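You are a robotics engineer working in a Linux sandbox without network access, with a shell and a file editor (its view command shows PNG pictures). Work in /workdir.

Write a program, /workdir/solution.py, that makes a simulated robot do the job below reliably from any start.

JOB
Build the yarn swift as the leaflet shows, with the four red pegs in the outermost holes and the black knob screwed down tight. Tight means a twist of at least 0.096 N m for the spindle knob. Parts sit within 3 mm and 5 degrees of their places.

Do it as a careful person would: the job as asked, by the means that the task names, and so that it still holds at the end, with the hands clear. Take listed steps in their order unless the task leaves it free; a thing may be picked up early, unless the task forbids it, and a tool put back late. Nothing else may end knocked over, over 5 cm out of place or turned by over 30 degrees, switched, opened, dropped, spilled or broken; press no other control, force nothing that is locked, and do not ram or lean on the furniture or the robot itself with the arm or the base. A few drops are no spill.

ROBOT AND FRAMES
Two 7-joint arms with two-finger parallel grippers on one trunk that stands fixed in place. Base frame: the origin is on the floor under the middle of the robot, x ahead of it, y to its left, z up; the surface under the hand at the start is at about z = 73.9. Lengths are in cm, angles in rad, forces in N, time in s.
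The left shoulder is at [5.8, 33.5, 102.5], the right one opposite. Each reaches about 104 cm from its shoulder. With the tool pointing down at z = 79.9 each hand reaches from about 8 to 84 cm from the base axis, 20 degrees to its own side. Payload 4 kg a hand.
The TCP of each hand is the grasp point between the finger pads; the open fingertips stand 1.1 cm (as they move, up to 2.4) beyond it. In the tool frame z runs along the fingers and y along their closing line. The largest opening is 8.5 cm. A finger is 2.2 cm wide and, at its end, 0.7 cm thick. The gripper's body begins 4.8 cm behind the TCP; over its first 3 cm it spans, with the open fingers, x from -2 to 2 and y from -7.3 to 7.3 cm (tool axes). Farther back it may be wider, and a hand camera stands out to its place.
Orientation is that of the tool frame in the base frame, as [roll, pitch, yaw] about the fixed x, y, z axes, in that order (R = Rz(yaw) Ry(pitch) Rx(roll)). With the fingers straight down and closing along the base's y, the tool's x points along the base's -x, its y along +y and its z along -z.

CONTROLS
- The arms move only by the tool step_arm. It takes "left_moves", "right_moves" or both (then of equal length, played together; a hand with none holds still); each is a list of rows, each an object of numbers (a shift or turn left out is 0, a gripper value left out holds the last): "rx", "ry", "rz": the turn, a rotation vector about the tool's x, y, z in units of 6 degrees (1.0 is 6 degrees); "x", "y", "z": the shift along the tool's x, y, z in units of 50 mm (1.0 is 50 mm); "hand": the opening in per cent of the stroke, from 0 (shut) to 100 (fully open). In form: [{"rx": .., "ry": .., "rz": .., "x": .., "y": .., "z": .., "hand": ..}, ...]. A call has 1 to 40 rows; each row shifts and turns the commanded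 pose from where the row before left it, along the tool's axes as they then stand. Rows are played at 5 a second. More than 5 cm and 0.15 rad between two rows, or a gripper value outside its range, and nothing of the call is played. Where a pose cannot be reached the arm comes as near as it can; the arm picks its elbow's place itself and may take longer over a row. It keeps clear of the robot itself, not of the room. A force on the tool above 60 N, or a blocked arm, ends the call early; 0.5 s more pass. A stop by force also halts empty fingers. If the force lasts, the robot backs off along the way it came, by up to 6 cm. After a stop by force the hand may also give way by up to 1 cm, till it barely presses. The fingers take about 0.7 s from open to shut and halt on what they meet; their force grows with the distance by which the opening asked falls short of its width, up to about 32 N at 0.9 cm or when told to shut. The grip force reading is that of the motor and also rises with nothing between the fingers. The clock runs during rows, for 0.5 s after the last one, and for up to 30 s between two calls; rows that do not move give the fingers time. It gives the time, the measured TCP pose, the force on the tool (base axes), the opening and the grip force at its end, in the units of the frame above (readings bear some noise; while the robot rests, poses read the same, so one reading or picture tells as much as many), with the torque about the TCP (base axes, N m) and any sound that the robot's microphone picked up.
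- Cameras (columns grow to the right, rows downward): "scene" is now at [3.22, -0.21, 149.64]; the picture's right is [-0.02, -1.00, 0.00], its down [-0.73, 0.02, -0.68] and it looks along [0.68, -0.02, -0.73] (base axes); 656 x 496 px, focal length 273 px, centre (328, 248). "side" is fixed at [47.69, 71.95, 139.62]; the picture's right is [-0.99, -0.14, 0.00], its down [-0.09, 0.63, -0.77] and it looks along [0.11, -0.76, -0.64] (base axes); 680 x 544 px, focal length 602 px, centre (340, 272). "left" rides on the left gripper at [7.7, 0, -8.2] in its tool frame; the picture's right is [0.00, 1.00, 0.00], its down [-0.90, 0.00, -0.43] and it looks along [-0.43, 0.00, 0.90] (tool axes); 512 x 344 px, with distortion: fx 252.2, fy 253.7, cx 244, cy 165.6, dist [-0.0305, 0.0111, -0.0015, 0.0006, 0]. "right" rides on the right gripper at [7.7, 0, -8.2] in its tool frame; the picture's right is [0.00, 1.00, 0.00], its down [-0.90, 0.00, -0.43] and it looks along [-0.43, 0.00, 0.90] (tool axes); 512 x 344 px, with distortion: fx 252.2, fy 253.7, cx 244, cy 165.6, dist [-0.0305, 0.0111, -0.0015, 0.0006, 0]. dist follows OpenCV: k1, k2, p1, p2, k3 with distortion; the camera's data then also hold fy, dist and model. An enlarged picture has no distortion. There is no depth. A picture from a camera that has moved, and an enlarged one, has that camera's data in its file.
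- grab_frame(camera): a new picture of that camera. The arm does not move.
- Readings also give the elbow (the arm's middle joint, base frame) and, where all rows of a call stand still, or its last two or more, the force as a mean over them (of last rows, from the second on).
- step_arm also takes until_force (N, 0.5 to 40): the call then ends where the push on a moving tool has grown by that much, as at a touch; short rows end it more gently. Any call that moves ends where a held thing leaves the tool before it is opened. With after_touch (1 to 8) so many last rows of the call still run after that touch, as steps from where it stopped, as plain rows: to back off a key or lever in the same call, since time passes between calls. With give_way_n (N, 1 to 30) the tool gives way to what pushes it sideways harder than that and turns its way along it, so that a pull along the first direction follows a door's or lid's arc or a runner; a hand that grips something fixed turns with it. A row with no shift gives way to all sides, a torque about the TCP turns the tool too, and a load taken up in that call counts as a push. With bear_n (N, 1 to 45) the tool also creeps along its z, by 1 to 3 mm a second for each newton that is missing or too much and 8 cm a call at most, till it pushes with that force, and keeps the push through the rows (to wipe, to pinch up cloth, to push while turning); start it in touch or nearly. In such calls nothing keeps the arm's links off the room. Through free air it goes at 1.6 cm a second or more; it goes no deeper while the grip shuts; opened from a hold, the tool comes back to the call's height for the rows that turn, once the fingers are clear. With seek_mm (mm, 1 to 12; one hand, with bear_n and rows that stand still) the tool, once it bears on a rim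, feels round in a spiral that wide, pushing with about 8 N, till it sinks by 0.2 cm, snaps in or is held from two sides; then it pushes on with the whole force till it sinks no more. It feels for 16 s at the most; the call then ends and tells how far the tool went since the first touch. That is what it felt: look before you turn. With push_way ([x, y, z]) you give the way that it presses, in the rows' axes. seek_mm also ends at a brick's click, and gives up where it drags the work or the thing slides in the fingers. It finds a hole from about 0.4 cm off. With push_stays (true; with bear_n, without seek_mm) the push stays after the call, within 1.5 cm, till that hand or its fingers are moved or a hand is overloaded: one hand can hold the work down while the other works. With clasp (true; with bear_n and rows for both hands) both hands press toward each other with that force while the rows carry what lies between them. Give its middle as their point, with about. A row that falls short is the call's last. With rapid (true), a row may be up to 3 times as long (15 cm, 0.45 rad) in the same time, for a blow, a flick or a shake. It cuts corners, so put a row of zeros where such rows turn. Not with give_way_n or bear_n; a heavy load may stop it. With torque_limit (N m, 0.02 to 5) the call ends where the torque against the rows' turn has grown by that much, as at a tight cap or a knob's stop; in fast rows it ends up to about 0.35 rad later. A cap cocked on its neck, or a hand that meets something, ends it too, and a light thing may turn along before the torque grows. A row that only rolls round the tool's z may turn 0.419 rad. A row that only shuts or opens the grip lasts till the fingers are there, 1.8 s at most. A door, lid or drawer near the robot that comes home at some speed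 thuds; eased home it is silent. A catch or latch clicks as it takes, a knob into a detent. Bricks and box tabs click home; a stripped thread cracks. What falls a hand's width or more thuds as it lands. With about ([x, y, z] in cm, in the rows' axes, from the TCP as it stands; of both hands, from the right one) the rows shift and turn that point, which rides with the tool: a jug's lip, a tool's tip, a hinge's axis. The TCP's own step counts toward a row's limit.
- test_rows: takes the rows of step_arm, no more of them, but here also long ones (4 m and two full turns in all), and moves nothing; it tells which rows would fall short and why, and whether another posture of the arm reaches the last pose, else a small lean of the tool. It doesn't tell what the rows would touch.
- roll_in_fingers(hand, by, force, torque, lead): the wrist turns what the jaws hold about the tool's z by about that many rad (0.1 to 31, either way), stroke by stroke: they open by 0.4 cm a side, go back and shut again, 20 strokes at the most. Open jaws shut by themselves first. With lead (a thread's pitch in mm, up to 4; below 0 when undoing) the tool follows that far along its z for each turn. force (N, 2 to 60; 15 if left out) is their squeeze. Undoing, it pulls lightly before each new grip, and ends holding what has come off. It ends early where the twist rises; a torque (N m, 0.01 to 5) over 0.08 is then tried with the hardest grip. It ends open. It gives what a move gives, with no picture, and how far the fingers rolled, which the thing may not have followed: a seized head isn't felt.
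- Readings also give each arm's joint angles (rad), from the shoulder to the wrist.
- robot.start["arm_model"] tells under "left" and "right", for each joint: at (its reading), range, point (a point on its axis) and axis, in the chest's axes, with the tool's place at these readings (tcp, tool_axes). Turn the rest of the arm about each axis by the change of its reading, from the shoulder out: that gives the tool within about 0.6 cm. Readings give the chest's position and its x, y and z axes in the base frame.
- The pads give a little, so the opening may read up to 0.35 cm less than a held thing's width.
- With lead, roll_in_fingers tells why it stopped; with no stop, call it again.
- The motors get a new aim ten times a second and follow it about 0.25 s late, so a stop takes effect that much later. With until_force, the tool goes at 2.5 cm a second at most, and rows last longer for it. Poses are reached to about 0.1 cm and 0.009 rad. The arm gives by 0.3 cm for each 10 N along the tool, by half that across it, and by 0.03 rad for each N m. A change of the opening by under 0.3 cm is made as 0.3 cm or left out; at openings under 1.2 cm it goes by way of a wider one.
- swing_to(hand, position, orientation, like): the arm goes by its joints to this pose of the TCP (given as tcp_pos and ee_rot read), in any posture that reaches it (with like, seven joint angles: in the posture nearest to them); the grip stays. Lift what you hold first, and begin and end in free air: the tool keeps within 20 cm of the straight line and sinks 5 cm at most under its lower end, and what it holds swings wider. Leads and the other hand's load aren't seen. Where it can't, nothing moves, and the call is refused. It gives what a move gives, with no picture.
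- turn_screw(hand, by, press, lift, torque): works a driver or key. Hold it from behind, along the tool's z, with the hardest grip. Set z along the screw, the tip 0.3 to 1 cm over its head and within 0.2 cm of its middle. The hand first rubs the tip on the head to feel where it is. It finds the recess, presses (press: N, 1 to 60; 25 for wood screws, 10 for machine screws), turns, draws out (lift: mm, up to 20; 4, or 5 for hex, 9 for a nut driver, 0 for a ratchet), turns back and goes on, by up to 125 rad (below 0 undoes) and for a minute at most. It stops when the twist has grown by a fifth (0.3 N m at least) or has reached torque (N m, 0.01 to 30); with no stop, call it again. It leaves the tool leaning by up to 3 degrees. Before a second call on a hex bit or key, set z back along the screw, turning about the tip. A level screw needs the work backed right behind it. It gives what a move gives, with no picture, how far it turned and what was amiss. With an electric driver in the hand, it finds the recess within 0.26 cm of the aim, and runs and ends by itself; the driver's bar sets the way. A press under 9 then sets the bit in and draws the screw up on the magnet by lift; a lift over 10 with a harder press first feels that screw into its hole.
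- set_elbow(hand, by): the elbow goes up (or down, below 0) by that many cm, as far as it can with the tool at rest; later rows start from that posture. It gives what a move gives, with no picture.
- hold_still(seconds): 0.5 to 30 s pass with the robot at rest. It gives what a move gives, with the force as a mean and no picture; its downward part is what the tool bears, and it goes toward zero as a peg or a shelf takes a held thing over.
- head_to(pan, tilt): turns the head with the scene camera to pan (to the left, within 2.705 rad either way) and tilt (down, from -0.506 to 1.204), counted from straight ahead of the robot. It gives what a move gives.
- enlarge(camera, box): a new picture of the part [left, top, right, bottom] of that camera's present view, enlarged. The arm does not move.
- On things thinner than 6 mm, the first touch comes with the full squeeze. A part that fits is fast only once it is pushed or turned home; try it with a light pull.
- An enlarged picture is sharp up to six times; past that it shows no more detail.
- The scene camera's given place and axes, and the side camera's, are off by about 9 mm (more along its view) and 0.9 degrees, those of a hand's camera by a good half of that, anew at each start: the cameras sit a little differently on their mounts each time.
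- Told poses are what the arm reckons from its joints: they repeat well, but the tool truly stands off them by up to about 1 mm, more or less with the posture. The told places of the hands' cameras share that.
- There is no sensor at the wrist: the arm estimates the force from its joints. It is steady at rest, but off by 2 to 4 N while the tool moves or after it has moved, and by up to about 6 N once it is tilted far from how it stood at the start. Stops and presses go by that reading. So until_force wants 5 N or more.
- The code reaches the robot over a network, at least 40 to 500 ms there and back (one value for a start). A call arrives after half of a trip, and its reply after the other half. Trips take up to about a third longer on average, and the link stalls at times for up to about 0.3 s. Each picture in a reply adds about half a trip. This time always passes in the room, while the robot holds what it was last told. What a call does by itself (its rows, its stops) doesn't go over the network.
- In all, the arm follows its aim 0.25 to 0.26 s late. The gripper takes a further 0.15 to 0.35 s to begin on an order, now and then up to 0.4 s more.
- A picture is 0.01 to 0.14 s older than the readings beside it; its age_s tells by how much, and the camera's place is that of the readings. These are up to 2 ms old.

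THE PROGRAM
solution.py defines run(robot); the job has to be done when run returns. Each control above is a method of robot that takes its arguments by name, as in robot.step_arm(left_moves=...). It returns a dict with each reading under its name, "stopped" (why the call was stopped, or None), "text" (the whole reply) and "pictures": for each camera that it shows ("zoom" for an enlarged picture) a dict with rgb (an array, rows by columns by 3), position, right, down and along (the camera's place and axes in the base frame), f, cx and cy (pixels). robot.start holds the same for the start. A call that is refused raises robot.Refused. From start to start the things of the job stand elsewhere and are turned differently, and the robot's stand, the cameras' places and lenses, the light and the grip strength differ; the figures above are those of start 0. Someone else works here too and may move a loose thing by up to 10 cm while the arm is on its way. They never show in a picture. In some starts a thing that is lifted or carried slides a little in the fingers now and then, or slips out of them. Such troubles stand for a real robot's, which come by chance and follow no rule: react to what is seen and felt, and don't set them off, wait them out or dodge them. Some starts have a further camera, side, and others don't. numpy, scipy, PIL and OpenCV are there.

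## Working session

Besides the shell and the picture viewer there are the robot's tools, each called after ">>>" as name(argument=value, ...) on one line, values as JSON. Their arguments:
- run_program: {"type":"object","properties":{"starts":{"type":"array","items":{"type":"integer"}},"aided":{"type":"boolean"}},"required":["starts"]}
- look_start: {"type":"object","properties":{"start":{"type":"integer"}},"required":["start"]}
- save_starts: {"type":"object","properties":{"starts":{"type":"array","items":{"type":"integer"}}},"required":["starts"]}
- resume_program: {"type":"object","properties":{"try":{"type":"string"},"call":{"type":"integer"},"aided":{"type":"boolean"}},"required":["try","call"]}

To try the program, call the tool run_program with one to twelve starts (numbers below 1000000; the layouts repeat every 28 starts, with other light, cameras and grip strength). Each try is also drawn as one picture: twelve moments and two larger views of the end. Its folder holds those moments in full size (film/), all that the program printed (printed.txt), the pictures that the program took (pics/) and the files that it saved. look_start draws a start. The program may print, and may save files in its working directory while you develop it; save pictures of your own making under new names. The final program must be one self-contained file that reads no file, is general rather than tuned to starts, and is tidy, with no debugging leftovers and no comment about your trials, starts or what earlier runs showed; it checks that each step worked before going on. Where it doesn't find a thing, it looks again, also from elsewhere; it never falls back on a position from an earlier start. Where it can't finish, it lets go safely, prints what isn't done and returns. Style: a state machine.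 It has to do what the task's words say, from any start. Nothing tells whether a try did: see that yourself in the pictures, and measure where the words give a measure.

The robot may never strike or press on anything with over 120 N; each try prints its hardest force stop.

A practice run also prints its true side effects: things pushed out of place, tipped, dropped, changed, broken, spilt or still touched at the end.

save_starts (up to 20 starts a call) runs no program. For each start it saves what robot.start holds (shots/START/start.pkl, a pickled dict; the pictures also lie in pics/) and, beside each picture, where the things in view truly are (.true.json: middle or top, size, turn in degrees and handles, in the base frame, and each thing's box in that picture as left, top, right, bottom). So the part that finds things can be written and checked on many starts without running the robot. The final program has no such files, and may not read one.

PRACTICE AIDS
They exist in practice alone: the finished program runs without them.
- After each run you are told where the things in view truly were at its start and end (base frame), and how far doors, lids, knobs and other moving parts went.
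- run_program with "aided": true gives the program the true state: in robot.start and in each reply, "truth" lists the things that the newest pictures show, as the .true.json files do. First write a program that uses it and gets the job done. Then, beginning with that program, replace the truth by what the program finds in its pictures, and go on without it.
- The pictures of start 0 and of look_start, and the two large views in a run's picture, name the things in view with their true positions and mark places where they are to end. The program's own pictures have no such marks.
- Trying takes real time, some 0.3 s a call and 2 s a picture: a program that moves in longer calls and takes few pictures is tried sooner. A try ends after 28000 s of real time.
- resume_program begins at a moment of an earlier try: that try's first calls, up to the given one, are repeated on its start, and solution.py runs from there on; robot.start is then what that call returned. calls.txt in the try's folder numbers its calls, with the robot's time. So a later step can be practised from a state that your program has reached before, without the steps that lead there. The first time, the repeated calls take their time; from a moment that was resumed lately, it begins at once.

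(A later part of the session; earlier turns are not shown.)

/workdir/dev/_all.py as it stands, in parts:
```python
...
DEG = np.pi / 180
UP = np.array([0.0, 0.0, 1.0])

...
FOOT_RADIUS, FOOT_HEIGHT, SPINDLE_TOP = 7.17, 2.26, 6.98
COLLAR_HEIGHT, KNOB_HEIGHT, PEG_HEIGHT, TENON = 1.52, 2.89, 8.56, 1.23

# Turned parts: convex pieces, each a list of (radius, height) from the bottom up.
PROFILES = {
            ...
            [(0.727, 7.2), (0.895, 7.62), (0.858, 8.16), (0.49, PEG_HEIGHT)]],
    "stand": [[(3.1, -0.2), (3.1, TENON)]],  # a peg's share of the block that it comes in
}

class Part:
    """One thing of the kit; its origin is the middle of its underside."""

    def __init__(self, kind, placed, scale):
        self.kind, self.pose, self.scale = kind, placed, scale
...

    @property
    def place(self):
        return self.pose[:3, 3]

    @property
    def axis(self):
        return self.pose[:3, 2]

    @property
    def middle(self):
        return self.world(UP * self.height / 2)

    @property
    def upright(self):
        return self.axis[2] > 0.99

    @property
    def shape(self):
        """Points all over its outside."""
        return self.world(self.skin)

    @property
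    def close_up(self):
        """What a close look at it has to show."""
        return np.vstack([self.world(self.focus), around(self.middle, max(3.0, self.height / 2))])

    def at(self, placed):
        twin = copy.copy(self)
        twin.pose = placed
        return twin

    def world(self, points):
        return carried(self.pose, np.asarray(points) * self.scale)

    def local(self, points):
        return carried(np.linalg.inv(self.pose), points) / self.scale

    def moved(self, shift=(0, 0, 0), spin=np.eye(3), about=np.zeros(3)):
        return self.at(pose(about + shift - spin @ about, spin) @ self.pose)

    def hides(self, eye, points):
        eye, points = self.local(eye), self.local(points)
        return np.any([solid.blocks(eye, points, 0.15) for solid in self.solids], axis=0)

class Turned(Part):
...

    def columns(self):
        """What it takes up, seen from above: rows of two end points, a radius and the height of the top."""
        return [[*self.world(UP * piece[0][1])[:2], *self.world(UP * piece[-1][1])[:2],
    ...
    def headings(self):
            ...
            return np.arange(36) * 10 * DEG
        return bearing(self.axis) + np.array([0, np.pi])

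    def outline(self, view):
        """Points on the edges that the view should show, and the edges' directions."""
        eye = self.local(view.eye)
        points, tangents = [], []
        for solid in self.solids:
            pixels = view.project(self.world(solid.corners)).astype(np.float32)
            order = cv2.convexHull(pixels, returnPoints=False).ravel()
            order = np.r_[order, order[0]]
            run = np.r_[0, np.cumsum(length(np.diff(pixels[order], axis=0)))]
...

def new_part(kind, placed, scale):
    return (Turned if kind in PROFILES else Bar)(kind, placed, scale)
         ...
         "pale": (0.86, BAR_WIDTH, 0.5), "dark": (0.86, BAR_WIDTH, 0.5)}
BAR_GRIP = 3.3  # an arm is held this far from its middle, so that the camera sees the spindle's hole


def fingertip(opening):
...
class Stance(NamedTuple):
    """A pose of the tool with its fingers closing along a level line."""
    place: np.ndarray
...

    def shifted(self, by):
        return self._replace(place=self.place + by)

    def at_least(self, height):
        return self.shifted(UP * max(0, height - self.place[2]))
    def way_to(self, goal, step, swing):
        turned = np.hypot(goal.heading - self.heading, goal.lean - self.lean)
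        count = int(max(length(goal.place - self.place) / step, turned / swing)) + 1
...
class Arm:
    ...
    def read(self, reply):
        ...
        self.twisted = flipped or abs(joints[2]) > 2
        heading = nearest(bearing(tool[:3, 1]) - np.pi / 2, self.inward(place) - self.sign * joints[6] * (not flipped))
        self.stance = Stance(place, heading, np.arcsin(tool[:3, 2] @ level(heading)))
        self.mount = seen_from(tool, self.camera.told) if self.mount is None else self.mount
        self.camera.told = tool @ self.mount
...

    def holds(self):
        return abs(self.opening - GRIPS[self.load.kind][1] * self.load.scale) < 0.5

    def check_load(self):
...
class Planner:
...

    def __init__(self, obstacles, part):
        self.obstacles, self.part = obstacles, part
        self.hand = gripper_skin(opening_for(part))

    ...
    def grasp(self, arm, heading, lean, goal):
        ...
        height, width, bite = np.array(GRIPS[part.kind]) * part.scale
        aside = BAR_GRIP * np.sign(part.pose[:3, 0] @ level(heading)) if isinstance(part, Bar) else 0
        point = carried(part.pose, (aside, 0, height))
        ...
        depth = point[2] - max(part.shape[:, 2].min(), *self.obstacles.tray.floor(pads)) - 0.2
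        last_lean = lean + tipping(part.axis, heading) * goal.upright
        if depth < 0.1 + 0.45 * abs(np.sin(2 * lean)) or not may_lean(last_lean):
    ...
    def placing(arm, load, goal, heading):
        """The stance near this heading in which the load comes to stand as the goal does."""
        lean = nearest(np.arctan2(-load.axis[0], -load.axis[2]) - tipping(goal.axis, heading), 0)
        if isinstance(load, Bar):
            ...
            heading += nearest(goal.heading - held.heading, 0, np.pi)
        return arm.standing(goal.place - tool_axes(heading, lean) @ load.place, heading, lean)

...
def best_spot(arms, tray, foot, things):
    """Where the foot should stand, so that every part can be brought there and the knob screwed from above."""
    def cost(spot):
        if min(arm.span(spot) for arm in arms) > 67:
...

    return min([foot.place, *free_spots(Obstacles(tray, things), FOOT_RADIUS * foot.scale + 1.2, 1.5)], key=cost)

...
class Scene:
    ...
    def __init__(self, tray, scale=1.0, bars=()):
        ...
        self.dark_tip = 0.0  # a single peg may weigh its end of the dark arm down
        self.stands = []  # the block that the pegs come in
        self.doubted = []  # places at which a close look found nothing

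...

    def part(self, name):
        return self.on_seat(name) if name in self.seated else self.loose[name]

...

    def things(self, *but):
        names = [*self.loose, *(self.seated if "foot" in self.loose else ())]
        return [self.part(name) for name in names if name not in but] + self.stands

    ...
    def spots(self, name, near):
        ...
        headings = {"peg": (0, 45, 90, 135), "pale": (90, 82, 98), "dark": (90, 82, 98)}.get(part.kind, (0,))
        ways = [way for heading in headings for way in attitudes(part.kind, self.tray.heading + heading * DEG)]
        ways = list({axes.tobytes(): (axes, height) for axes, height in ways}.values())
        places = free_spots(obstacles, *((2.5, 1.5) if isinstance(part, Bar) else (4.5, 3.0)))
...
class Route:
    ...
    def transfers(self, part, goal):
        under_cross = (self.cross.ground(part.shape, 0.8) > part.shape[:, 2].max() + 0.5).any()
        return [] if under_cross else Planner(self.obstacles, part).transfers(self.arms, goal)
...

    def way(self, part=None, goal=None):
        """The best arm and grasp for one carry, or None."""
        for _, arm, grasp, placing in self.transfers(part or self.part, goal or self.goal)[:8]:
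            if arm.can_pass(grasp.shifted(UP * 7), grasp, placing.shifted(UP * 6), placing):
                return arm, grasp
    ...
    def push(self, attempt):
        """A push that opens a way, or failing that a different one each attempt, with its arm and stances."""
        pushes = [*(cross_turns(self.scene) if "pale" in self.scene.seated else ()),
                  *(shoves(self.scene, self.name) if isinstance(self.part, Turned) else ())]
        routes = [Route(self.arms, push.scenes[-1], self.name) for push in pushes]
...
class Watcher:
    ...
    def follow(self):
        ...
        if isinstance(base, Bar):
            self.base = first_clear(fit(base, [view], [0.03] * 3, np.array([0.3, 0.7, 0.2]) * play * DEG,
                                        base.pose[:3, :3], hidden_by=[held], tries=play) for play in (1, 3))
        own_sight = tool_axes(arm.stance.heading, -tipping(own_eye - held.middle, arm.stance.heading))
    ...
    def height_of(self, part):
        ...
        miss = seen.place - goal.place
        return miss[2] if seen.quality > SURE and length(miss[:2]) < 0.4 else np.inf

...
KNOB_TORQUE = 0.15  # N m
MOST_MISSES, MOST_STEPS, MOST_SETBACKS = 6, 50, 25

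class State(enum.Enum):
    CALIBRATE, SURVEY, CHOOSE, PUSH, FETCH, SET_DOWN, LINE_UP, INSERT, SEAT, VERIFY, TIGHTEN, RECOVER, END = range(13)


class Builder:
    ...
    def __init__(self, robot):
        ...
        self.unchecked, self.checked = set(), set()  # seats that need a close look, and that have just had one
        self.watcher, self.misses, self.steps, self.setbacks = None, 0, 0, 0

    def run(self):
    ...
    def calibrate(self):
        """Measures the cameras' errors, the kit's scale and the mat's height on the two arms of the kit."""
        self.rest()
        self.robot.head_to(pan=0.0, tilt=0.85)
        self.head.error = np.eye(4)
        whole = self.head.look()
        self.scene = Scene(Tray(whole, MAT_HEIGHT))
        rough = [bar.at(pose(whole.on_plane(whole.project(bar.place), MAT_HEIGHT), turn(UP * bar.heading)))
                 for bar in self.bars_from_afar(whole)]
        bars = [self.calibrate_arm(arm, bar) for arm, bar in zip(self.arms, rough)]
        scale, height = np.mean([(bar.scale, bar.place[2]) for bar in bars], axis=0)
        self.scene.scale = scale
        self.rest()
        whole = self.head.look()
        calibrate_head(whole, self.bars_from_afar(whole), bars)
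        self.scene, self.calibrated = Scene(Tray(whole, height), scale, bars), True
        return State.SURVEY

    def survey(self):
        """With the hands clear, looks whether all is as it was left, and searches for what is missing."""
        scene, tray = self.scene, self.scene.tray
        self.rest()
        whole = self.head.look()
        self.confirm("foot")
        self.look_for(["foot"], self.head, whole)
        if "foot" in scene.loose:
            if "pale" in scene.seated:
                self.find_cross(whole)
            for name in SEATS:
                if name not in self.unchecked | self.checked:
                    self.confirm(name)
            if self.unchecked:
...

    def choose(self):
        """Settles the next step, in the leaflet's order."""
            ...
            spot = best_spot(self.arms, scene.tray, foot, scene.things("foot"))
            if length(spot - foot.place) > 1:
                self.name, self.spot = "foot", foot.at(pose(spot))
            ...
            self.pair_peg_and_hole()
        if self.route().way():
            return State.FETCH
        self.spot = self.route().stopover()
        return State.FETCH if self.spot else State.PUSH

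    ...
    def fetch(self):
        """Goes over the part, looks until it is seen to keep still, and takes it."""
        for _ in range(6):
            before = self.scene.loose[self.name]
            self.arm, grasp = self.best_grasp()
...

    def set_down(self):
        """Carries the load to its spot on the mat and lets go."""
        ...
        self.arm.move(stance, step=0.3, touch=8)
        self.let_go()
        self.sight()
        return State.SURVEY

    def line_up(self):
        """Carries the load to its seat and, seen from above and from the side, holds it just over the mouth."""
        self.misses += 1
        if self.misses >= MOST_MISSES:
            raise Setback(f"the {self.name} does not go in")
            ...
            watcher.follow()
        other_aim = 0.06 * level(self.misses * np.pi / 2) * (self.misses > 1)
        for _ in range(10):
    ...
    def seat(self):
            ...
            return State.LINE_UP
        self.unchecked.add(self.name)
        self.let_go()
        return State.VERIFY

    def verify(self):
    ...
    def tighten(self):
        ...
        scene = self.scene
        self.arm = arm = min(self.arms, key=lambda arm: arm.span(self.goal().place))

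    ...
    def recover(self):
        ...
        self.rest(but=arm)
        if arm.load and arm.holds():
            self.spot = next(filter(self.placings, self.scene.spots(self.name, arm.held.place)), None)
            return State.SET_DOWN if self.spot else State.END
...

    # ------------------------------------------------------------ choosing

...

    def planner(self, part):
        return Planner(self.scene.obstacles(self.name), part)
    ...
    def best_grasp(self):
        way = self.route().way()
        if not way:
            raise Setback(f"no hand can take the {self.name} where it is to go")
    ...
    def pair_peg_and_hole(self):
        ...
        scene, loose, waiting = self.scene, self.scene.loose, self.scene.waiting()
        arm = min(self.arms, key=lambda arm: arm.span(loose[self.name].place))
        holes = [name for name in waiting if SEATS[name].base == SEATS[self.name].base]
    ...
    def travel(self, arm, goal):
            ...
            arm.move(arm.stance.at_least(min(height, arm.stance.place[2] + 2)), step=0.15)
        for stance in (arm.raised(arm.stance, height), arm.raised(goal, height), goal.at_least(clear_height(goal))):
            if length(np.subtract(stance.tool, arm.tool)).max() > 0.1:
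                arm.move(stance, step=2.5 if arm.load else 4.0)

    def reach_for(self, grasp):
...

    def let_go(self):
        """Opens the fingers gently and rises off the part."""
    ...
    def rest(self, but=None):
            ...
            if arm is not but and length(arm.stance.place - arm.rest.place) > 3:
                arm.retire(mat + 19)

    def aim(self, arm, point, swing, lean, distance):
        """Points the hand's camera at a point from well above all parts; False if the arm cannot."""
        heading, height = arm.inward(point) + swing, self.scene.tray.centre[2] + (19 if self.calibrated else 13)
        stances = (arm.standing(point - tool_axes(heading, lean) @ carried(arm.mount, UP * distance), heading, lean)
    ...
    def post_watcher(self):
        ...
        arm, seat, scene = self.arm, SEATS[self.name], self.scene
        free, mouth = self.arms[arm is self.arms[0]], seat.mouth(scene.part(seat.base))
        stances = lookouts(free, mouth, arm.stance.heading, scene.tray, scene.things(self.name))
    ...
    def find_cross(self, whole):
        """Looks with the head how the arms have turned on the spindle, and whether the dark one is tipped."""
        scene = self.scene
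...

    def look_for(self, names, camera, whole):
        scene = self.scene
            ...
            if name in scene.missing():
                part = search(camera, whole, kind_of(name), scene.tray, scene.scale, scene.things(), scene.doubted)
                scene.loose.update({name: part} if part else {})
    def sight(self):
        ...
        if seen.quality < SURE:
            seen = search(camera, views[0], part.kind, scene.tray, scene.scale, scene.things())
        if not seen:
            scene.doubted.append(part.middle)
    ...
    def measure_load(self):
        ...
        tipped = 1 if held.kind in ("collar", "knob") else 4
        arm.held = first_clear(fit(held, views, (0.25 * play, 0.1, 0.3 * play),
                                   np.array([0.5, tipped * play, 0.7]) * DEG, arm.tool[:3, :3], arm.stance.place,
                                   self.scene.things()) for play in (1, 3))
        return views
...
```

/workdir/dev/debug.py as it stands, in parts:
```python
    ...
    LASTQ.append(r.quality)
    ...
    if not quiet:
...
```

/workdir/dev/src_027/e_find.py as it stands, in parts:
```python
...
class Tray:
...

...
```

View /workdir/dev/m.png

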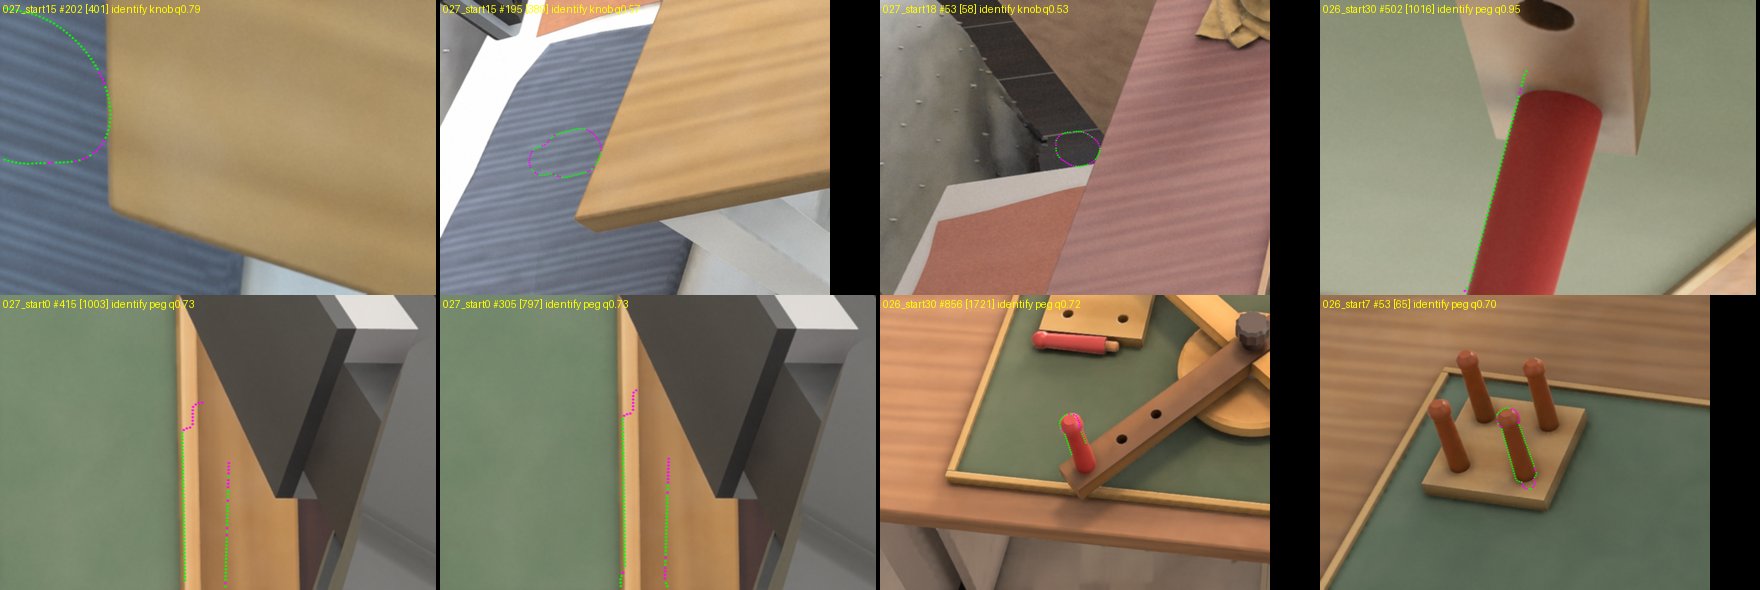

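```bash
cd /workdir && cat > /tmp/e.py <<'E'
exec(open('/workdir/dev/ed.py').read())
# ---- geometry
sub('a','UP = np.array([0.0, 0.0, 1.0])','AHEAD, _, UP = np.eye(3)')
# ---- parts
sub('b','''    "stand": [[(3.1, -0.2), (3.1, TENON)]],  # a peg's share of the block that it comes in\n''','')
sub('b','''PEG_HEIGHT, TENON = 1.52, 2.89, 8.56, 1.23
''','''PEG_HEIGHT, TENON = 1.52, 2.89, 8.56, 1.23
BLOCK_HALF, BLOCK_HEIGHT = 5.25, 1.4
''')
sub('b','''        return self.axis[2] > 0.99

''','''        return self.axis[2] > 0.998

''')
sub('b','''    def hides(self, eye, points):
        eye, points = self.local(eye), self.local(points)
''','''    def gripped(self, tool):
        """The part as it lies once the tool's pads have squared and centred it."""
        closing = tool[:3, 1]
        return self.moved(closing * ((tool[:3, 3] - self.middle) @ closing),
                          turn(np.cross(self.flank(closing), closing)), self.middle)

    def hides(self, eye, points):
        eye, points = self.local(eye), self.local(points)
''')
sub('b','''    """One thing of the kit; its origin is the middle of its underside."""
''','''    """One thing of the kit; its origin is the middle of its underside."""
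    overturned = False
''')
sub('b','''        return bearing(self.axis) + np.array([0, np.pi])

''','''        return bearing(self.axis) + np.array([0, np.pi])

    def flank(self, closing):
        """The way that the side faces on which a pad closes."""
        return closing - self.axis * (self.axis @ closing)

    def tipped(self, heading):
        return tipping(self.axis, heading)

''')
cut('b','''    def columns(self):
        stops =''','''def new_part''','''    @property
    def overturned(self):
        return self.axis[2] < abs(self.pose[2, 1])

    def columns(self):
        stops = self.world(line(-AHEAD, AHEAD, 0.7) * (BAR_LENGTH / 2 - 0.5) + UP * BAR_HEIGHT / 2)
        half_high = abs(self.pose[2, 1:3]) @ (BAR_WIDTH, BAR_HEIGHT) * self.scale / 2
        return [[*start[:2], *end[:2], BAR_WIDTH / 2 * self.scale, max(start[2], end[2]) + half_high]
                for start, end in zip(stops, stops[1:])]

    def headings(self):
        return self.heading + np.array([0, np.pi])

    def flank(self, closing):
        return max((side * self.pose[:3, k] for side in (-1, 1) for k in (1, 2)), key=closing.dot)

    def tipped(self, heading):
        return nearest(tipping(self.pose[:3, 0], heading) - np.pi / 2, 0, np.pi)

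    def outline(self, view):
        eye = self.local(view.eye)
        x, y = BAR_LENGTH / 2, BAR_WIDTH / 2
        sides = [((end * x, 0.2 - y), (end * x, y - 0.2), end * eye[0] - x) for end in (-1, 1)]
        sides += [((end * (NOTCH + 0.3), side * y), (end * (x - 0.2), side * y), side * eye[1] - y)
                  for end in (-1, 1) for side in (-1, 1)]
        edges = [ring(HOLE_RADIUS, 0) + hole for hole in self.holes if eye[2] > BAR_HEIGHT + 0.15 * abs(eye[1])]
        in_notch = (self.kind == "pale") == (eye[2] > 0)
        if abs(eye[2] - BAR_HEIGHT / 2) > 1 + max(0.15 * abs(eye[1]), 0.7 * abs(eye[0]) * in_notch):
            edges.append(ring(BORE_RADIUS, BAR_HEIGHT * (0.5 if in_notch else eye[2] > 0)))
        on_rings = sum(map(len, edges))
        for (start, end, before), (height, above) in itertools.product(sides, ((0, -eye[2]),
                                                                               (BAR_HEIGHT, eye[2] - BAR_HEIGHT))):
            least, most = sorted((before, above))  # of a face seen at a grazing angle, either edge may show
            if most > 0.15 * abs(least) and not 0.025 * most < least < 0.15 * most:
                edges.append(line((*start, height), (*end, height), 0.2))
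        if not edges:
            return np.zeros((2, 0, 3))
        points, tangents = np.vstack(edges), np.vstack([np.gradient(edge, axis=0) for edge in edges])
        pixels_apart = np.where(np.arange(1, len(points)) < on_rings, 2.5, 10)
        run = np.cumsum(length(np.diff(view.project(self.world(points)), axis=0)) / pixels_apart)
        spaced = np.flatnonzero(np.diff(run // 1)) + 1
        return points[spaced], tangents[spaced]


class Block(Part):
    """The square block on the tray that the pegs come in."""
    height = BLOCK_HEIGHT
    skin = np.array(list(itertools.product((-BLOCK_HALF, BLOCK_HALF), (-BLOCK_HALF, BLOCK_HALF), (0, BLOCK_HEIGHT))))
    solids = [Solid(skin * (1, 1, 0.7))]  # a little low, so that it does not hide what lies on it

    def columns(self):
        rows = line((1 - BLOCK_HALF, 1 - BLOCK_HALF, BLOCK_HEIGHT), (1 - BLOCK_HALF, BLOCK_HALF - 1, BLOCK_HEIGHT), 2)
        return [[*start[:2], *end[:2], 1.15, end[2]]
                for start, end in zip(self.world(rows), self.world(rows * (-1, 1, 1)))]


''')
sub('b','''BAR_GRIP = 3.3  # an arm is held this far from its middle, so that the camera sees the spindle's hole
''','''BAR_GRIP = 3.3  # an arm is held this far from its middle, so that the camera sees the spindle's hole
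SLIDES = {"pale": (4.0,), "dark": (4.0,), "peg": (1.2, -1.0)}  # grips farther along, where the usual one has no room
''')
# ---- finding
sub('e','''    def grid(self, beyond, cell=CELL):''','''    @property
    def pose(self):
        return pose(self.centre, turn(UP * self.heading))

    def grid(self, beyond, cell=CELL):''')
sub('e','''SURE, CLEAR = 0.6, 0.72  # the share of a part's outline that has to show, and that leaves no doubt''',
'''LIKELY, SURE, CLEAR = 0.53, 0.6, 0.72  # shares of a part's outline that have to show''')
cut('e','def first_clear','def patches','''def likeliest(fits):
    """Of fits that are made one by one, the first that is clearly right, or else the best, if there is any."""
    best = None
    for part in fits:
        best = part if best is None or part.quality > best.quality else best
        if best.quality > CLEAR:
            break
    return best


''')
cut('e','''    return [(np.eye(3), SPINDLE_TOP / 2)] if kind''','def fit_whole_bar','''    if kind == "foot":
        return [(np.eye(3), SPINDLE_TOP / 2)] + [(tipped(step * 60 * DEG, 9), SPINDLE_TOP / 2 + 1) for step in range(6)]
    flat = turn(UP * heading)
    return [(flat, BAR_HEIGHT / 2)] + [(flat @ turn(AHEAD * roll * DEG), 1.5) for roll in (90, 25, -25, 65, -65)]


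def right_way_round(bar, view, hidden_by=()):
    """The bar or its upside-down twin, by whether the view shows the peg holes."""
    def evidence(option):
        edges = Edges(option, view, hidden_by)
        on_holes = length(edges.points[:, None] - Bar.holes).min(1) < HOLE_RADIUS + 0.1
        return np.sum(edges.match(0.1).found[on_holes] - 0.55) if on_holes.any() else 0

    return max((bar, bar.moved(spin=turn(np.pi * bar.pose[:3, 0]), about=bar.middle)), key=evidence)


def settle(part, views, shift, hidden_by, height=0.3):
    """Fits a part that rests somewhere near where it is thought to be."""
    spread = (shift, shift, height)
    if isinstance(part, Bar):
        tilt = np.array([3 * height, 3 * height, 3 * shift]) * DEG
        seen = fit(part, views, spread, tilt, part.pose[:3, :3], hidden_by=hidden_by)
        other = right_way_round(seen, views[0], hidden_by)
        return seen if other is seen else fit(other, views, spread, tilt, other.pose[:3, :3], hidden_by=hidden_by)
    if abs(part.axis[2]) > 0.998:
        plumb = part.moved(spin=turn(np.cross(part.axis, UP * part.axis[2])), about=part.middle)
        return fit(plumb, views, spread, hidden_by=hidden_by)
    return fit(part, views, spread, np.array([5, 5, 10]) * DEG, turn(UP * bearing(part.axis)), hidden_by=hidden_by)


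''')
s=open('/workdir/src/e_find.py').read()
s=s[:s.index('def identify')]+'''def candidates(kind, patch, view, scene):
    """Fits of the kind at a patch, in each attitude and on each surface along that line of sight."""
    (spot, heading), known, scale = patch, scene.things(), scene.scale
    ground = Obstacles(scene.tray, [thing for thing in known if thing.kind not in ("collar", "knob", "peg")]).ground
    surfaces = sorted({*ground(line(spot, view.on_plane(view.project(spot), spot[2] + 10), 1.0)).round(1)})
    for (axes, height), surface in itertools.product(attitudes(kind, heading), surfaces):
        part = new_part(kind, pose(axes=axes), scale)
        over_patch = (SPINDLE_TOP / 2 - PATCHES[kind][2]) * (kind == "foot")
        middle = view.on_plane(view.project(spot), surface + height * scale - over_patch)
        if abs(ground(middle[None], 0.5)[0] - surface) < 1.6:
            part = part.moved(middle + UP * over_patch - part.middle)
            part = settle(part, [view], 0.7, known, 1.2 if isinstance(part, Bar) else 0.4)
            part.quality -= scene.doubt(part) + 0.4 * max(0, 0.75 - view.shows(part.shape, known).mean())
            yield scene.tray.surfaced(part, view.eye)


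def search(camera, whole, kind, scene):
    """A thing of this kind that the camera sees apart from the known ones, or None."""
    long, wide, _ = PATCHES[kind]

    def fits():
        for patch in patches(kind, whole, scene.tray, scene.things(), 3):
            ends = patch[0] + np.outer((-1, 1), level(patch[1])) * (long - wide) / 2
            view = camera.look(np.vstack([around(end, wide / 2 + 1.5) for end in ends]))
            yield from candidates(kind, patch, view, scene)

    part = likeliest(fits())
    return part if part and part.quality > LIKELY else None
'''
open('/workdir/src/e_find.py','w').write(s)
# ---- arms
cut('f','''    """A pose of the tool with its''','    def shifted','''    """A pose of the tool; unless it is banked, its fingers close along a level line."""
    place: np.ndarray
    heading: float
    lean: float
    bank: float = 0.0

    @classmethod
    def of(cls, tool, near_heading):
        return cls(tool[:3, 3], nearest(bearing(-tool[:3, 0]), near_heading), -np.arcsin(tool[2, 0]),
                   np.arctan2(-tool[2, 1], -tool[2, 2]))

    @property
    def tool(self):
        return pose(self.place, tool_axes(self.heading, self.lean) @ turn(AHEAD * self.bank))

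''')
sub('f','''    def at_least(self, height):''','''    def advanced(self, by):
        return self.shifted(self.tool[:3, 2] * by)

    def at_least(self, height):''')
sub('f','np.hypot(goal.heading - self.heading, goal.lean - self.lean)','length(np.subtract(goal[1:], self[1:]))')
cut('f','        heading = nearest(bearing(tool[:3, 1])','        self.mount = seen','''        self.stance = Stance.of(tool, self.inward(place) - self.sign * joints[6] * (not flipped))
''')
sub('f','''        return abs(self.opening - GRIPS[self.load.kind][1] * self.load.scale) < 0.5
''','''        width = BAR_HEIGHT if abs(self.load.axis[1]) > 0.7 else GRIPS[self.load.kind][1]
        return abs(self.opening - width * self.load.scale) < 0.5
''')
# ---- planning
sub('g','''    def __init__(self, obstacles, part):
        self.obstacles, self.part = obstacles, part
''','''    def __init__(self, obstacles, part, slide=0.0):
        self.obstacles, self.part, self.slide = obstacles, part, slide
''')
cut('g','        aside = BAR_GRIP','        pads =','''        if isinstance(part, Bar):  # an overturned one leaves the usual grip to the hand that takes it over
            side = np.sign(part.pose[:3, 0] @ level(heading)) * (-1 if part.overturned else 1)
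            point = carried(part.pose, (side * (BAR_GRIP + self.slide), 0, height))
        else:
            point = carried(part.pose, (0, 0, height + self.slide))
''')
sub('g','lean + tipping(part.axis, heading) * goal.upright','lean + part.tipped(heading) * goal.upright')
cut('g','        lean = nearest(np.arctan2(-load.axis[0]','        return arm.standing(goal.place','''        def held(lean):
            return load.at(pose(axes=tool_axes(heading, lean)) @ load.pose)

        lean = nearest(held(0).tipped(heading) - goal.tipped(heading), 0)
        if isinstance(load, Bar):
            heading += nearest(goal.heading - held(lean).heading, 0, np.pi)
''')
sub('g','''    return min([foot.place, *free_spots(Obstacles(tray, things), FOOT_RADIUS * foot.scale + 1.2, 1.5)], key=cost)''',
'''    spots = free_spots(Obstacles(tray, things), FOOT_RADIUS * foot.scale + 1.2, 1.5)
    return min([foot.place] * bool(foot.upright) + list(spots), key=cost, default=foot.place)''')
# ---- scene
sub('h','''        self.stands = []  # the block that the pegs come in
''','''        self.block = None
''')
sub('h','''    def part(self, name):
''','''    def note_block(self):
        """Places the block by the pegs that stand in it."""
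        places = [part.place for part in self.loose.values() if part.kind == "peg" and part.upright]
        if len(places) > 2:
            places = carried(np.linalg.inv(self.tray.pose), places) * (1, 1, 0)
            self.block = Block("block", self.tray.pose @ pose((places.min(0) + places.max(0)) / 2), self.scale)

    def note_tray(self, tray):
        """Follows the tray and its block if they have been shifted."""
        if length(tray.centre - self.tray.centre) + abs(tray.heading - self.tray.heading) * TRAY_HALF[1] > 1:
            self.block = self.block and self.block.at(tray.pose @ seen_from(self.tray.pose, self.block.pose))
            self.tray = tray

    def doubt(self, part):
        """How much speaks against a thing that seems to be seen like this."""
        looked_in_vain = any(length((part.middle - place)[:2]) < 3 for place in self.doubted)
        return 0.06 * (not part.upright) + 0.01 * max(0, -self.tray.margin(part.middle)) + 0.12 * looked_in_vain

    def part(self, name):
''')
sub('h','''    def things(self, *but):''','''    def with_cross(self, hub, heading):
        """The scene with the pale arm lying this way and, if that is elsewhere, the swift standing under this hub."""
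        foot = self.loose["foot"]
        shift = (hub - foot.place) * (1, 1, 0)
        return self.after(nearest(heading - self.cross_heading, 0, np.pi),
                          foot=foot.moved(shift * (length(shift) > 0.5)))

    def things(self, *but):''')
sub('h','''if name not in but] + self.stands''','''if name not in but] + [self.block] * bool(self.block)''')
sub('h','''        ways = [way for heading in headings for way in attitudes(part.kind, self.tray.heading + heading * DEG)]
''','''        count = 1 if part.kind in ("foot", "pale", "dark") else None
        ways = [way for heading in headings for way in attitudes(part.kind, self.tray.heading + heading * DEG)[:count]]
''')
# ---- route
cut('i','''        under_cross =''','    def cost','''        if (self.cross.ground(part.shape, 0.8) > part.shape[:, 2].max() + 0.5).any():
            return []
        found = (Planner(self.obstacles, part, slide).transfers(self.arms, goal)
                 for slide in (0, *SLIDES.get(part.kind, ()) * (part is self.part)))
        return next(filter(None, found), [])

''')
cut('i','''    def way(self''','''            if arm.can_pass(grasp.shifted''','''    def way(self, part=None, goal=None, skip=0):
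        """The best arm and grasp for one carry, leaving `skip` of them till last, or None."""
        transfers = self.transfers(part or self.part, goal or self.goal)
        for _, arm, grasp, placing in (transfers[skip:] + transfers[:skip])[:8]:
''')
sub('i','''if isinstance(self.part, Turned) else ())]''','''if self.part.kind in ("collar", "knob") or lying_peg else ())]''')
sub('i','''        pushes = [*(cross_turns''','''        lying_peg = self.part.kind == "peg" and self.part.axis[2] < 0.9
        pushes = [*(cross_turns''')
# ---- watcher
sub('j','''            self.base = first_clear(fit(base, [view], [0.03] * 3, np.array([0.3, 0.7, 0.2]) * play * DEG,
                                        base.pose[:3, :3], hidden_by=[held], tries=play) for play in (1, 3))''',
'''            self.base = sure(likeliest(fit(base, [view], [0.03] * 3, np.array([0.3, 0.7, 0.2]) * play * DEG,
                                           base.pose[:3, :3], hidden_by=[held], tries=play) for play in (1, 3)))''')
sub('j','''seen.quality > SURE and length(miss''','''seen.quality > LIKELY and length(miss''')
# ---- job
sub('k','''    CALIBRATE, SURVEY, CHOOSE, PUSH, FETCH, SET_DOWN, LINE_UP, INSERT, SEAT, VERIFY, TIGHTEN, RECOVER, END = range(13)
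''','''    CALIBRATE, SURVEY, CHOOSE, FETCH, LINE_UP, INSERT, SEAT, VERIFY, TIGHTEN, END = range(10)
    DETOUR, PUSH, TURN_OVER, SET_DOWN, RECOVER = range(10, 15)
''')
sub('k','''MOST_MISSES, MOST_STEPS''','''HEADROOM = 19  # at this height over the mat a hand is clear of all parts
MOST_ENTRIES, MOST_STEPS''')
sub('k','''        self.watcher, self.misses, self.steps, self.setbacks = None, 0, 0, 0
''','''        self.fetches, self.entries = 0, 0  # tries at bringing that part, and at getting it into its seat
        self.watcher, self.steps, self.setbacks = None, 0, 0
''')
cut('k','''        scene, tray = self.scene, self.scene.tray
        self.rest()''','''    def choose''','''        self.rest()
        whole = self.head.look()
        with contextlib.suppress(Setback):  # a tray that is partly hidden is taken to be where it was
            self.scene.note_tray(Tray(whole, self.scene.tray.centre[2]))
        if "pale" in self.scene.seated:
            self.find_cross(whole)
        else:
            self.confirm("foot")
            self.look_for(["foot"], self.head, whole)
        scene, tray = self.scene, self.scene.tray
        for name in SEATS:
            if name not in self.unchecked | self.checked:
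                self.confirm(name)
        if self.unchecked and "foot" in scene.loose:
            self.arm, self.name, self.spot = self.arms[self.setbacks % 2], min(self.unchecked), None
            return State.VERIFY
        self.look_for(scene.missing(), self.head, whole)
        across, swing = tray.half[1] * level(tray.heading + np.pi / 2), (0, 50, -50, 100, -100)[self.setbacks % 5]
        for arm, side in itertools.product(self.arms, (0.15, 0.75)):
            if scene.missing() and self.aim(arm, tray.centre + arm.sign * side * across, swing * DEG, -25 * DEG, 38):
                self.look_for(scene.missing(), arm.camera, arm.camera.look())
        self.rest()
        if scene.missing():
            raise Setback("not found: " + ", ".join(scene.missing()))
        if not scene.block:
            scene.note_block()
        return State.CHOOSE

''')
sub('k','''            if length(spot - foot.place) > 1:''','''            if length(spot - foot.place) > 1 or not foot.upright:''')
sub('k','''        if self.route().way():
            return State.FETCH
        self.spot = self.route().stopover()
''','''        return State.FETCH if self.route().way() else State.DETOUR

    def detour(self):
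        """Looks closely at a part that no hand can take straight to its seat, and settles how to get it there."""
        middle = self.scene.loose[self.name].middle
        self.arm = self.nearest_arm(middle)
        if self.aim(self.arm, middle, 0, -20 * DEG, 28):
            self.sight()
        self.rest()
        if self.route().way():
            return State.FETCH
        self.spot = self.route().stopover()
''')
cut('k','''        for _ in range(6):
            before = self''','''    def set_down''','''        self.fetches, self.entries = self.fetches + 1, 0
        for _ in range(6):
            before = self.scene.loose[self.name]
            self.arm, grasp = self.best_grasp()
            self.arm.grip(opening_for(before))
            self.travel(self.arm, grasp.shifted(UP * 7))
            part = self.sight()
            turned = min(nearest(part.headings() - grasp.heading, 0), key=abs)
            if length(part.middle - before.middle) < 0.3 and abs(turned) < 0.2 and part.axis @ before.axis > 0.98:
                break
        else:
            raise Setback(f"the {self.name} does not keep still")
        arm = self.arm
        place = part.middle + turn(UP * turned) @ (grasp.place - before.middle)
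        self.reach_for(Stance(place, grasp.heading + turned, grasp.lean))
        if isinstance(part, Bar):  # a grip would not tell that an arm was moved along its length
            sure(settle(part, [arm.camera.look()], 0.2, self.scene.things(self.name)))
        arm.take(part)
        self.scene.forget(self.name)
        arm.check_load()
        return State.TURN_OVER if part.overturned else State.SET_DOWN if self.spot else State.LINE_UP

    def turn_over(self):
        """Passes an overturned arm of the kit to the other hand, which takes it from another side."""
        giver, taker, self.spot = self.arm, self.free_arm(), None
        meeting = np.array([50.0, 0.0, self.scene.tray.centre[2] + HEADROOM])
        self.travel(giver, giver.stance.at_least(meeting[2] - 6))
        self.travel(giver, Stance(meeting, np.pi, 0.0))
        self.measure_load()
        along, bank = giver.held.pose[:3, 0], giver.sign * (90 if giver.held.axis[2] < -0.7 else 45) * DEG
        spin = turn(-AHEAD * bank) @ turn(np.cross(along, AHEAD * np.sign(along[0])))
        giver.move(Stance.of(pose(meeting, spin @ giver.tool[:3, :3]), np.pi))
        grasp = Stance(giver.held.middle - AHEAD * BAR_GRIP, np.pi, 0.0, bank)
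        grasp = grasp.advanced(GRIPS[self.name][2] - fingertip(BAR_WIDTH))
        taker.grip(opening_for(giver.load) + 1)
        taker.move(grasp.advanced(-14), step=4.0)
        taker.move(grasp, step=0.5, touch=12)
        taker.take(giver.held)
        self.arm, other = (taker, giver) if taker.holds() else (giver, taker)
        other.load = None
        other.grip(opening_for(self.arm.load))
        other.move(other.stance.advanced(-14))
        self.rest(but=self.arm)
        self.arm.move(Stance(meeting, np.pi, 0.0))
        views = self.measure_load()
        self.arm.held = right_way_round(self.arm.held, views[0])
        if self.arm.held.overturned:
            raise Setback(f"the {self.name} arm is not yet right side up")
        return State.LINE_UP

''')
sub('k','''        self.let_go()
        self.sight()
''','''        self.let_go()
        self.sight()
        self.fetches = 0
''')
sub('k','''        self.misses += 1
        if self.misses >= MOST_MISSES:''','''        self.entries += 1
        if self.entries > MOST_ENTRIES:''')
sub('k','''level(self.misses * np.pi / 2) * (self.misses > 1)''','''level(self.entries * np.pi / 2) * (self.entries > 2)''')
sub('k','''        self.unchecked.add(self.name)
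        self.let_go()
        return State.VERIFY''','''        self.unchecked.add(self.name)
        self.let_go()
        self.fetches = 0
        return State.VERIFY''')
sub('k','''min(self.arms, key=lambda arm: arm.span(self.goal().place))''','''self.nearest_arm(self.goal().place)''')
sub('k','''min(self.arms, key=lambda arm: arm.span(loose[self.name].place))''','''self.nearest_arm(loose[self.name].place)''')
cut('k','''        if arm.load and arm.holds():
            self.spot = next''','''    # ------------------------------------------------------------ choosing''','''        if arm.load and not self.spot:
            if arm.holds():
                self.spot = next(filter(self.placings, self.scene.spots(self.name, arm.held.place)), None)
                if self.spot:
                    return State.SET_DOWN
            elif length((arm.held.place - self.goal().place)[:2]) < 1.5:
                self.unchecked.add(self.name)
        if arm.load:
            self.put_down()
            if self.name not in self.unchecked:
                self.scene.forget(self.name)
        return State.SURVEY if self.calibrated else State.CALIBRATE

    def stand_down(self):
        """Sets down whatever is still held and takes the hands clear."""
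        try:
            if self.arm.load:
                self.put_down()
            self.rest()
        except (Setback, self.robot.Refused) as trouble:
            print(f"The hands may not be clear: {trouble}")

''')
sub('k','''    def planner(self, part):''','''    def free_arm(self):
        return self.arms[self.arm is self.arms[0]]

    def nearest_arm(self, point):
        return min(self.arms, key=lambda arm: arm.span(point))

    def planner(self, part):''')
sub('k','''        way = self.route().way()
        if not way:''','''        """The best way to take the part; another one each time once that has failed twice."""
        way = self.route().way(skip=3 * max(0, self.fetches - 2) % 10)
        if not way:''')
sub('k','''                arm.move(stance, step=2.5 if arm.load else 4.0)
''','''                lowering = arm.load and stance.place[2] < arm.stance.place[2] - 0.5 and leg == 2
                arm.move(stance, step=2.5 if arm.load else 4.0, touch=12 if lowering else None)
''')
sub('k','''        for stance in (arm.raised(arm.stance, height), arm.raised(goal, height), goal.at_least(clear_height(goal))):
''','''        legs = arm.raised(arm.stance, height), arm.raised(goal, height), goal.at_least(clear_height(goal))
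        for stance, touch in zip(legs, (None, None, 12 if arm.load else None)):
''')
sub('k','''                lowering = arm.load and stance.place[2] < arm.stance.place[2] - 0.5 and leg == 2
                arm.move(stance, step=2.5 if arm.load else 4.0, touch=12 if lowering else None)
''','''                arm.move(stance, step=2.5 if arm.load else 4.0, touch=touch)
''')
sub('k','''    def let_go(self):''','''    def put_down(self):
        """Lowers the load, if it is still there, onto whatever is under it, and lets go."""
        arm = self.arm
        if arm.holds():
            drop = (arm.held.shape[:, 2] - self.scene.obstacles().ground(arm.held.shape)).min()
            arm.play(arm.rows([arm.stance.shifted(-UP * max(drop, 0))], 0.5, 0.13), touch=8)
        self.let_go()

    def let_go(self):''')
sub('k','arm.retire(mat + 19)','arm.retire(mat + HEADROOM)')
sub('k','(19 if self.calibrated else 13)','(HEADROOM if self.calibrated else 13)')
sub('k','''self.arms[arm is self.arms[0]], seat.mouth''','''self.free_arm(), seat.mouth''')
cut('k','''        """Looks with the head how the arms have turned''','''    def look_for''','''        """Looks with the head where the swift stands, how its arms have turned, and whether the dark one is tipped."""
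        hub = self.scene.part("pale").place

        def sighting(scene, name, shift, tilt):
            bar, view = scene.part(name), self.head.look(scene.part("pale").world(ring(BAR_LENGTH / 2, BAR_HEIGHT)))
            return fit(bar, [view], (shift, shift / 2, 0.25), np.array(tilt) * DEG, bar.pose[:3, :3],
                       hidden_by=scene.things(name))

        def guesses():
            yield hub, self.scene.cross_heading, 0.5
            for spot, heading in patches("pale", whole, self.scene.tray, [], 3):
                yield hub, heading, 0.5
                yield whole.on_plane(whole.project(spot), hub[2] + BAR_HEIGHT), heading, 2.0

        pale = sure(likeliest(sighting(self.scene.with_cross(place, heading), "pale", shift, (0.5, 1, 3))
                              for place, heading, shift in guesses()))
        self.scene = self.scene.with_cross(pale.place, pale.heading)
        if self.scene.tight:
            dark = sighting(self.scene, "dark", 0.4, (0.3, 2.5, 1))
            self.scene.dark_tip = -np.arcsin(dark.pose[2, 0]) if dark.quality > SURE else self.scene.dark_tip

''')
sub('k','''search(camera, whole, kind_of(name), scene.tray, scene.scale, scene.things(), scene.doubted)''','''search(camera, whole, kind_of(name), scene)''')
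sub('k','''            seen = search(camera, views[0], part.kind, scene.tray, scene.scale, scene.things())
''','''            hidden = views[0].shows(part.world(part.focus), scene.things()).mean() < 0.4
            seen = part if hidden else search(camera, views[0], part.kind, scene)
''')
sub('k','''        arm.held = first_clear(fit(held, views, (0.25 * play, 0.1, 0.3 * play),
                                   np.array([0.5, tipped * play, 0.7]) * DEG, arm.tool[:3, :3], arm.stance.place,
                                   self.scene.things()) for play in (1, 3))''','''        arm.held = sure(likeliest(fit(held, views, (0.25 * play, 0.1, 0.3 * play),
                                      np.array([0.5, tipped * play, 0.7]) * DEG, arm.tool[:3, :3], arm.stance.place,
                                      self.scene.things()) for play in (1, 3)))''')
sub('f','''    def holds(self):''','''    def take(self, part):
        self.grip(0)
        self.held = part.gripped(self.tool)

    def holds(self):''')
E
python3 /tmp/e.py && sed -i "s/    S.stands=.*/    S.note_block()/; s/        if st is not State.FETCH or/        if st is State.DETOUR: B.aim=lambda *a: False; st=B.detour(); out.append('DETOUR')\n        if st is not State.FETCH or/" dev/p1.py && sed -i "s/'identify'/'candidates'/" dev/debug.py && sed -i "s/return new_part(x\[1\], np.array(x\[2\]), x\[3\])/return (Block if x[1] == 'block' else new_part)(x[1], np.array(x[2]), x[3]) if x[1] != 'stand' else None/" dev/debug.py && sed -i "s/^def thing(p): .*/def thing(p): return Fingers(*p[1:]) if p[0]=='fingers' else Block(*p) if p[0]=='block' else new_part('collar',pose(),1) if p[0]=='stand' else new_part(*p)/" dev/f.py && dev/mk.sh dev && timeout 400 python3 dev/p1.py 0 9 12 15 | cut -c1-400
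```

```text
2231 solution.py
0 foot[-1, 12] l-8/-8 c1.1 | collar r-8/-8 c3.2 W0/26/35 | pale l-8/-8 c3.9 W-15/40/32 | dark l0/0 c3.4 W-5/26/32 | knob r-8/-8 c1.1 W-10/26/35 | screw 59 | peg1 l-15/-15 c1.1 W-30/26/15 | peg2 l-15/-15 c1.0 W30/26/47 | peg3 l-15/-15 c1.1 W10/26/27 | peg4 l-15/-15 c0.8 W0/26/29 3.1s
9 foot[-1, 12] l-8/-8 c1.0 | collar r-28/-28 c6.9 W0/26/33 | pale l0/0 c2.3 W-25/40/20 | dark l0/0 c3.5 W-25/33/21 | knob l-22/-22 c3.2 W20/33/20 | screw 61 | peg1 l-15/-15 c1.1 W-30/47/8 | peg2 l-15/-15 c0.9 W0/26/38 | peg3 l-15/-15 c1.1 W10/26/18 | peg4 l-15/-15 c0.7 W-10/33/23 2.5s
12 foot[-2, 12] l-8/-8 c1.0 | collar r-34/-34 c8.8 W0/26/32 | pale l0/0 c2.1 W-30/40/20 | dark l-8/-8 c4.0 W-40/26/20 | knob l-22/-22 c3.2 W20/33/20 | screw 62 | peg1 l-22/-22 c1.4 W-50/47/8 | peg2 l-15/-15 c0.8 W0/26/39 | peg3 l-22/-22 c1.3 W0/26/16 | peg4 l-15/-15 c0.6 W-10/33/23 2.4s
15 collar r-28/-28 c6.9 W0/26/28 | pale l0/0 c1.9 W25/26/22 | dark l0/0 c3.7 W-55/26/22 | knob l-28/-28 c4.7 W20/26/22 | screw 66 | peg1 l-15/-15 c1.1 W10/40/9 | peg2 l-15/-15 c0.9 W10/26/34 | peg3 l-34/-34 c3.1 W10/26/11 | peg4 l-15/-15 c0.7 W-10/33/26 2.5s
```

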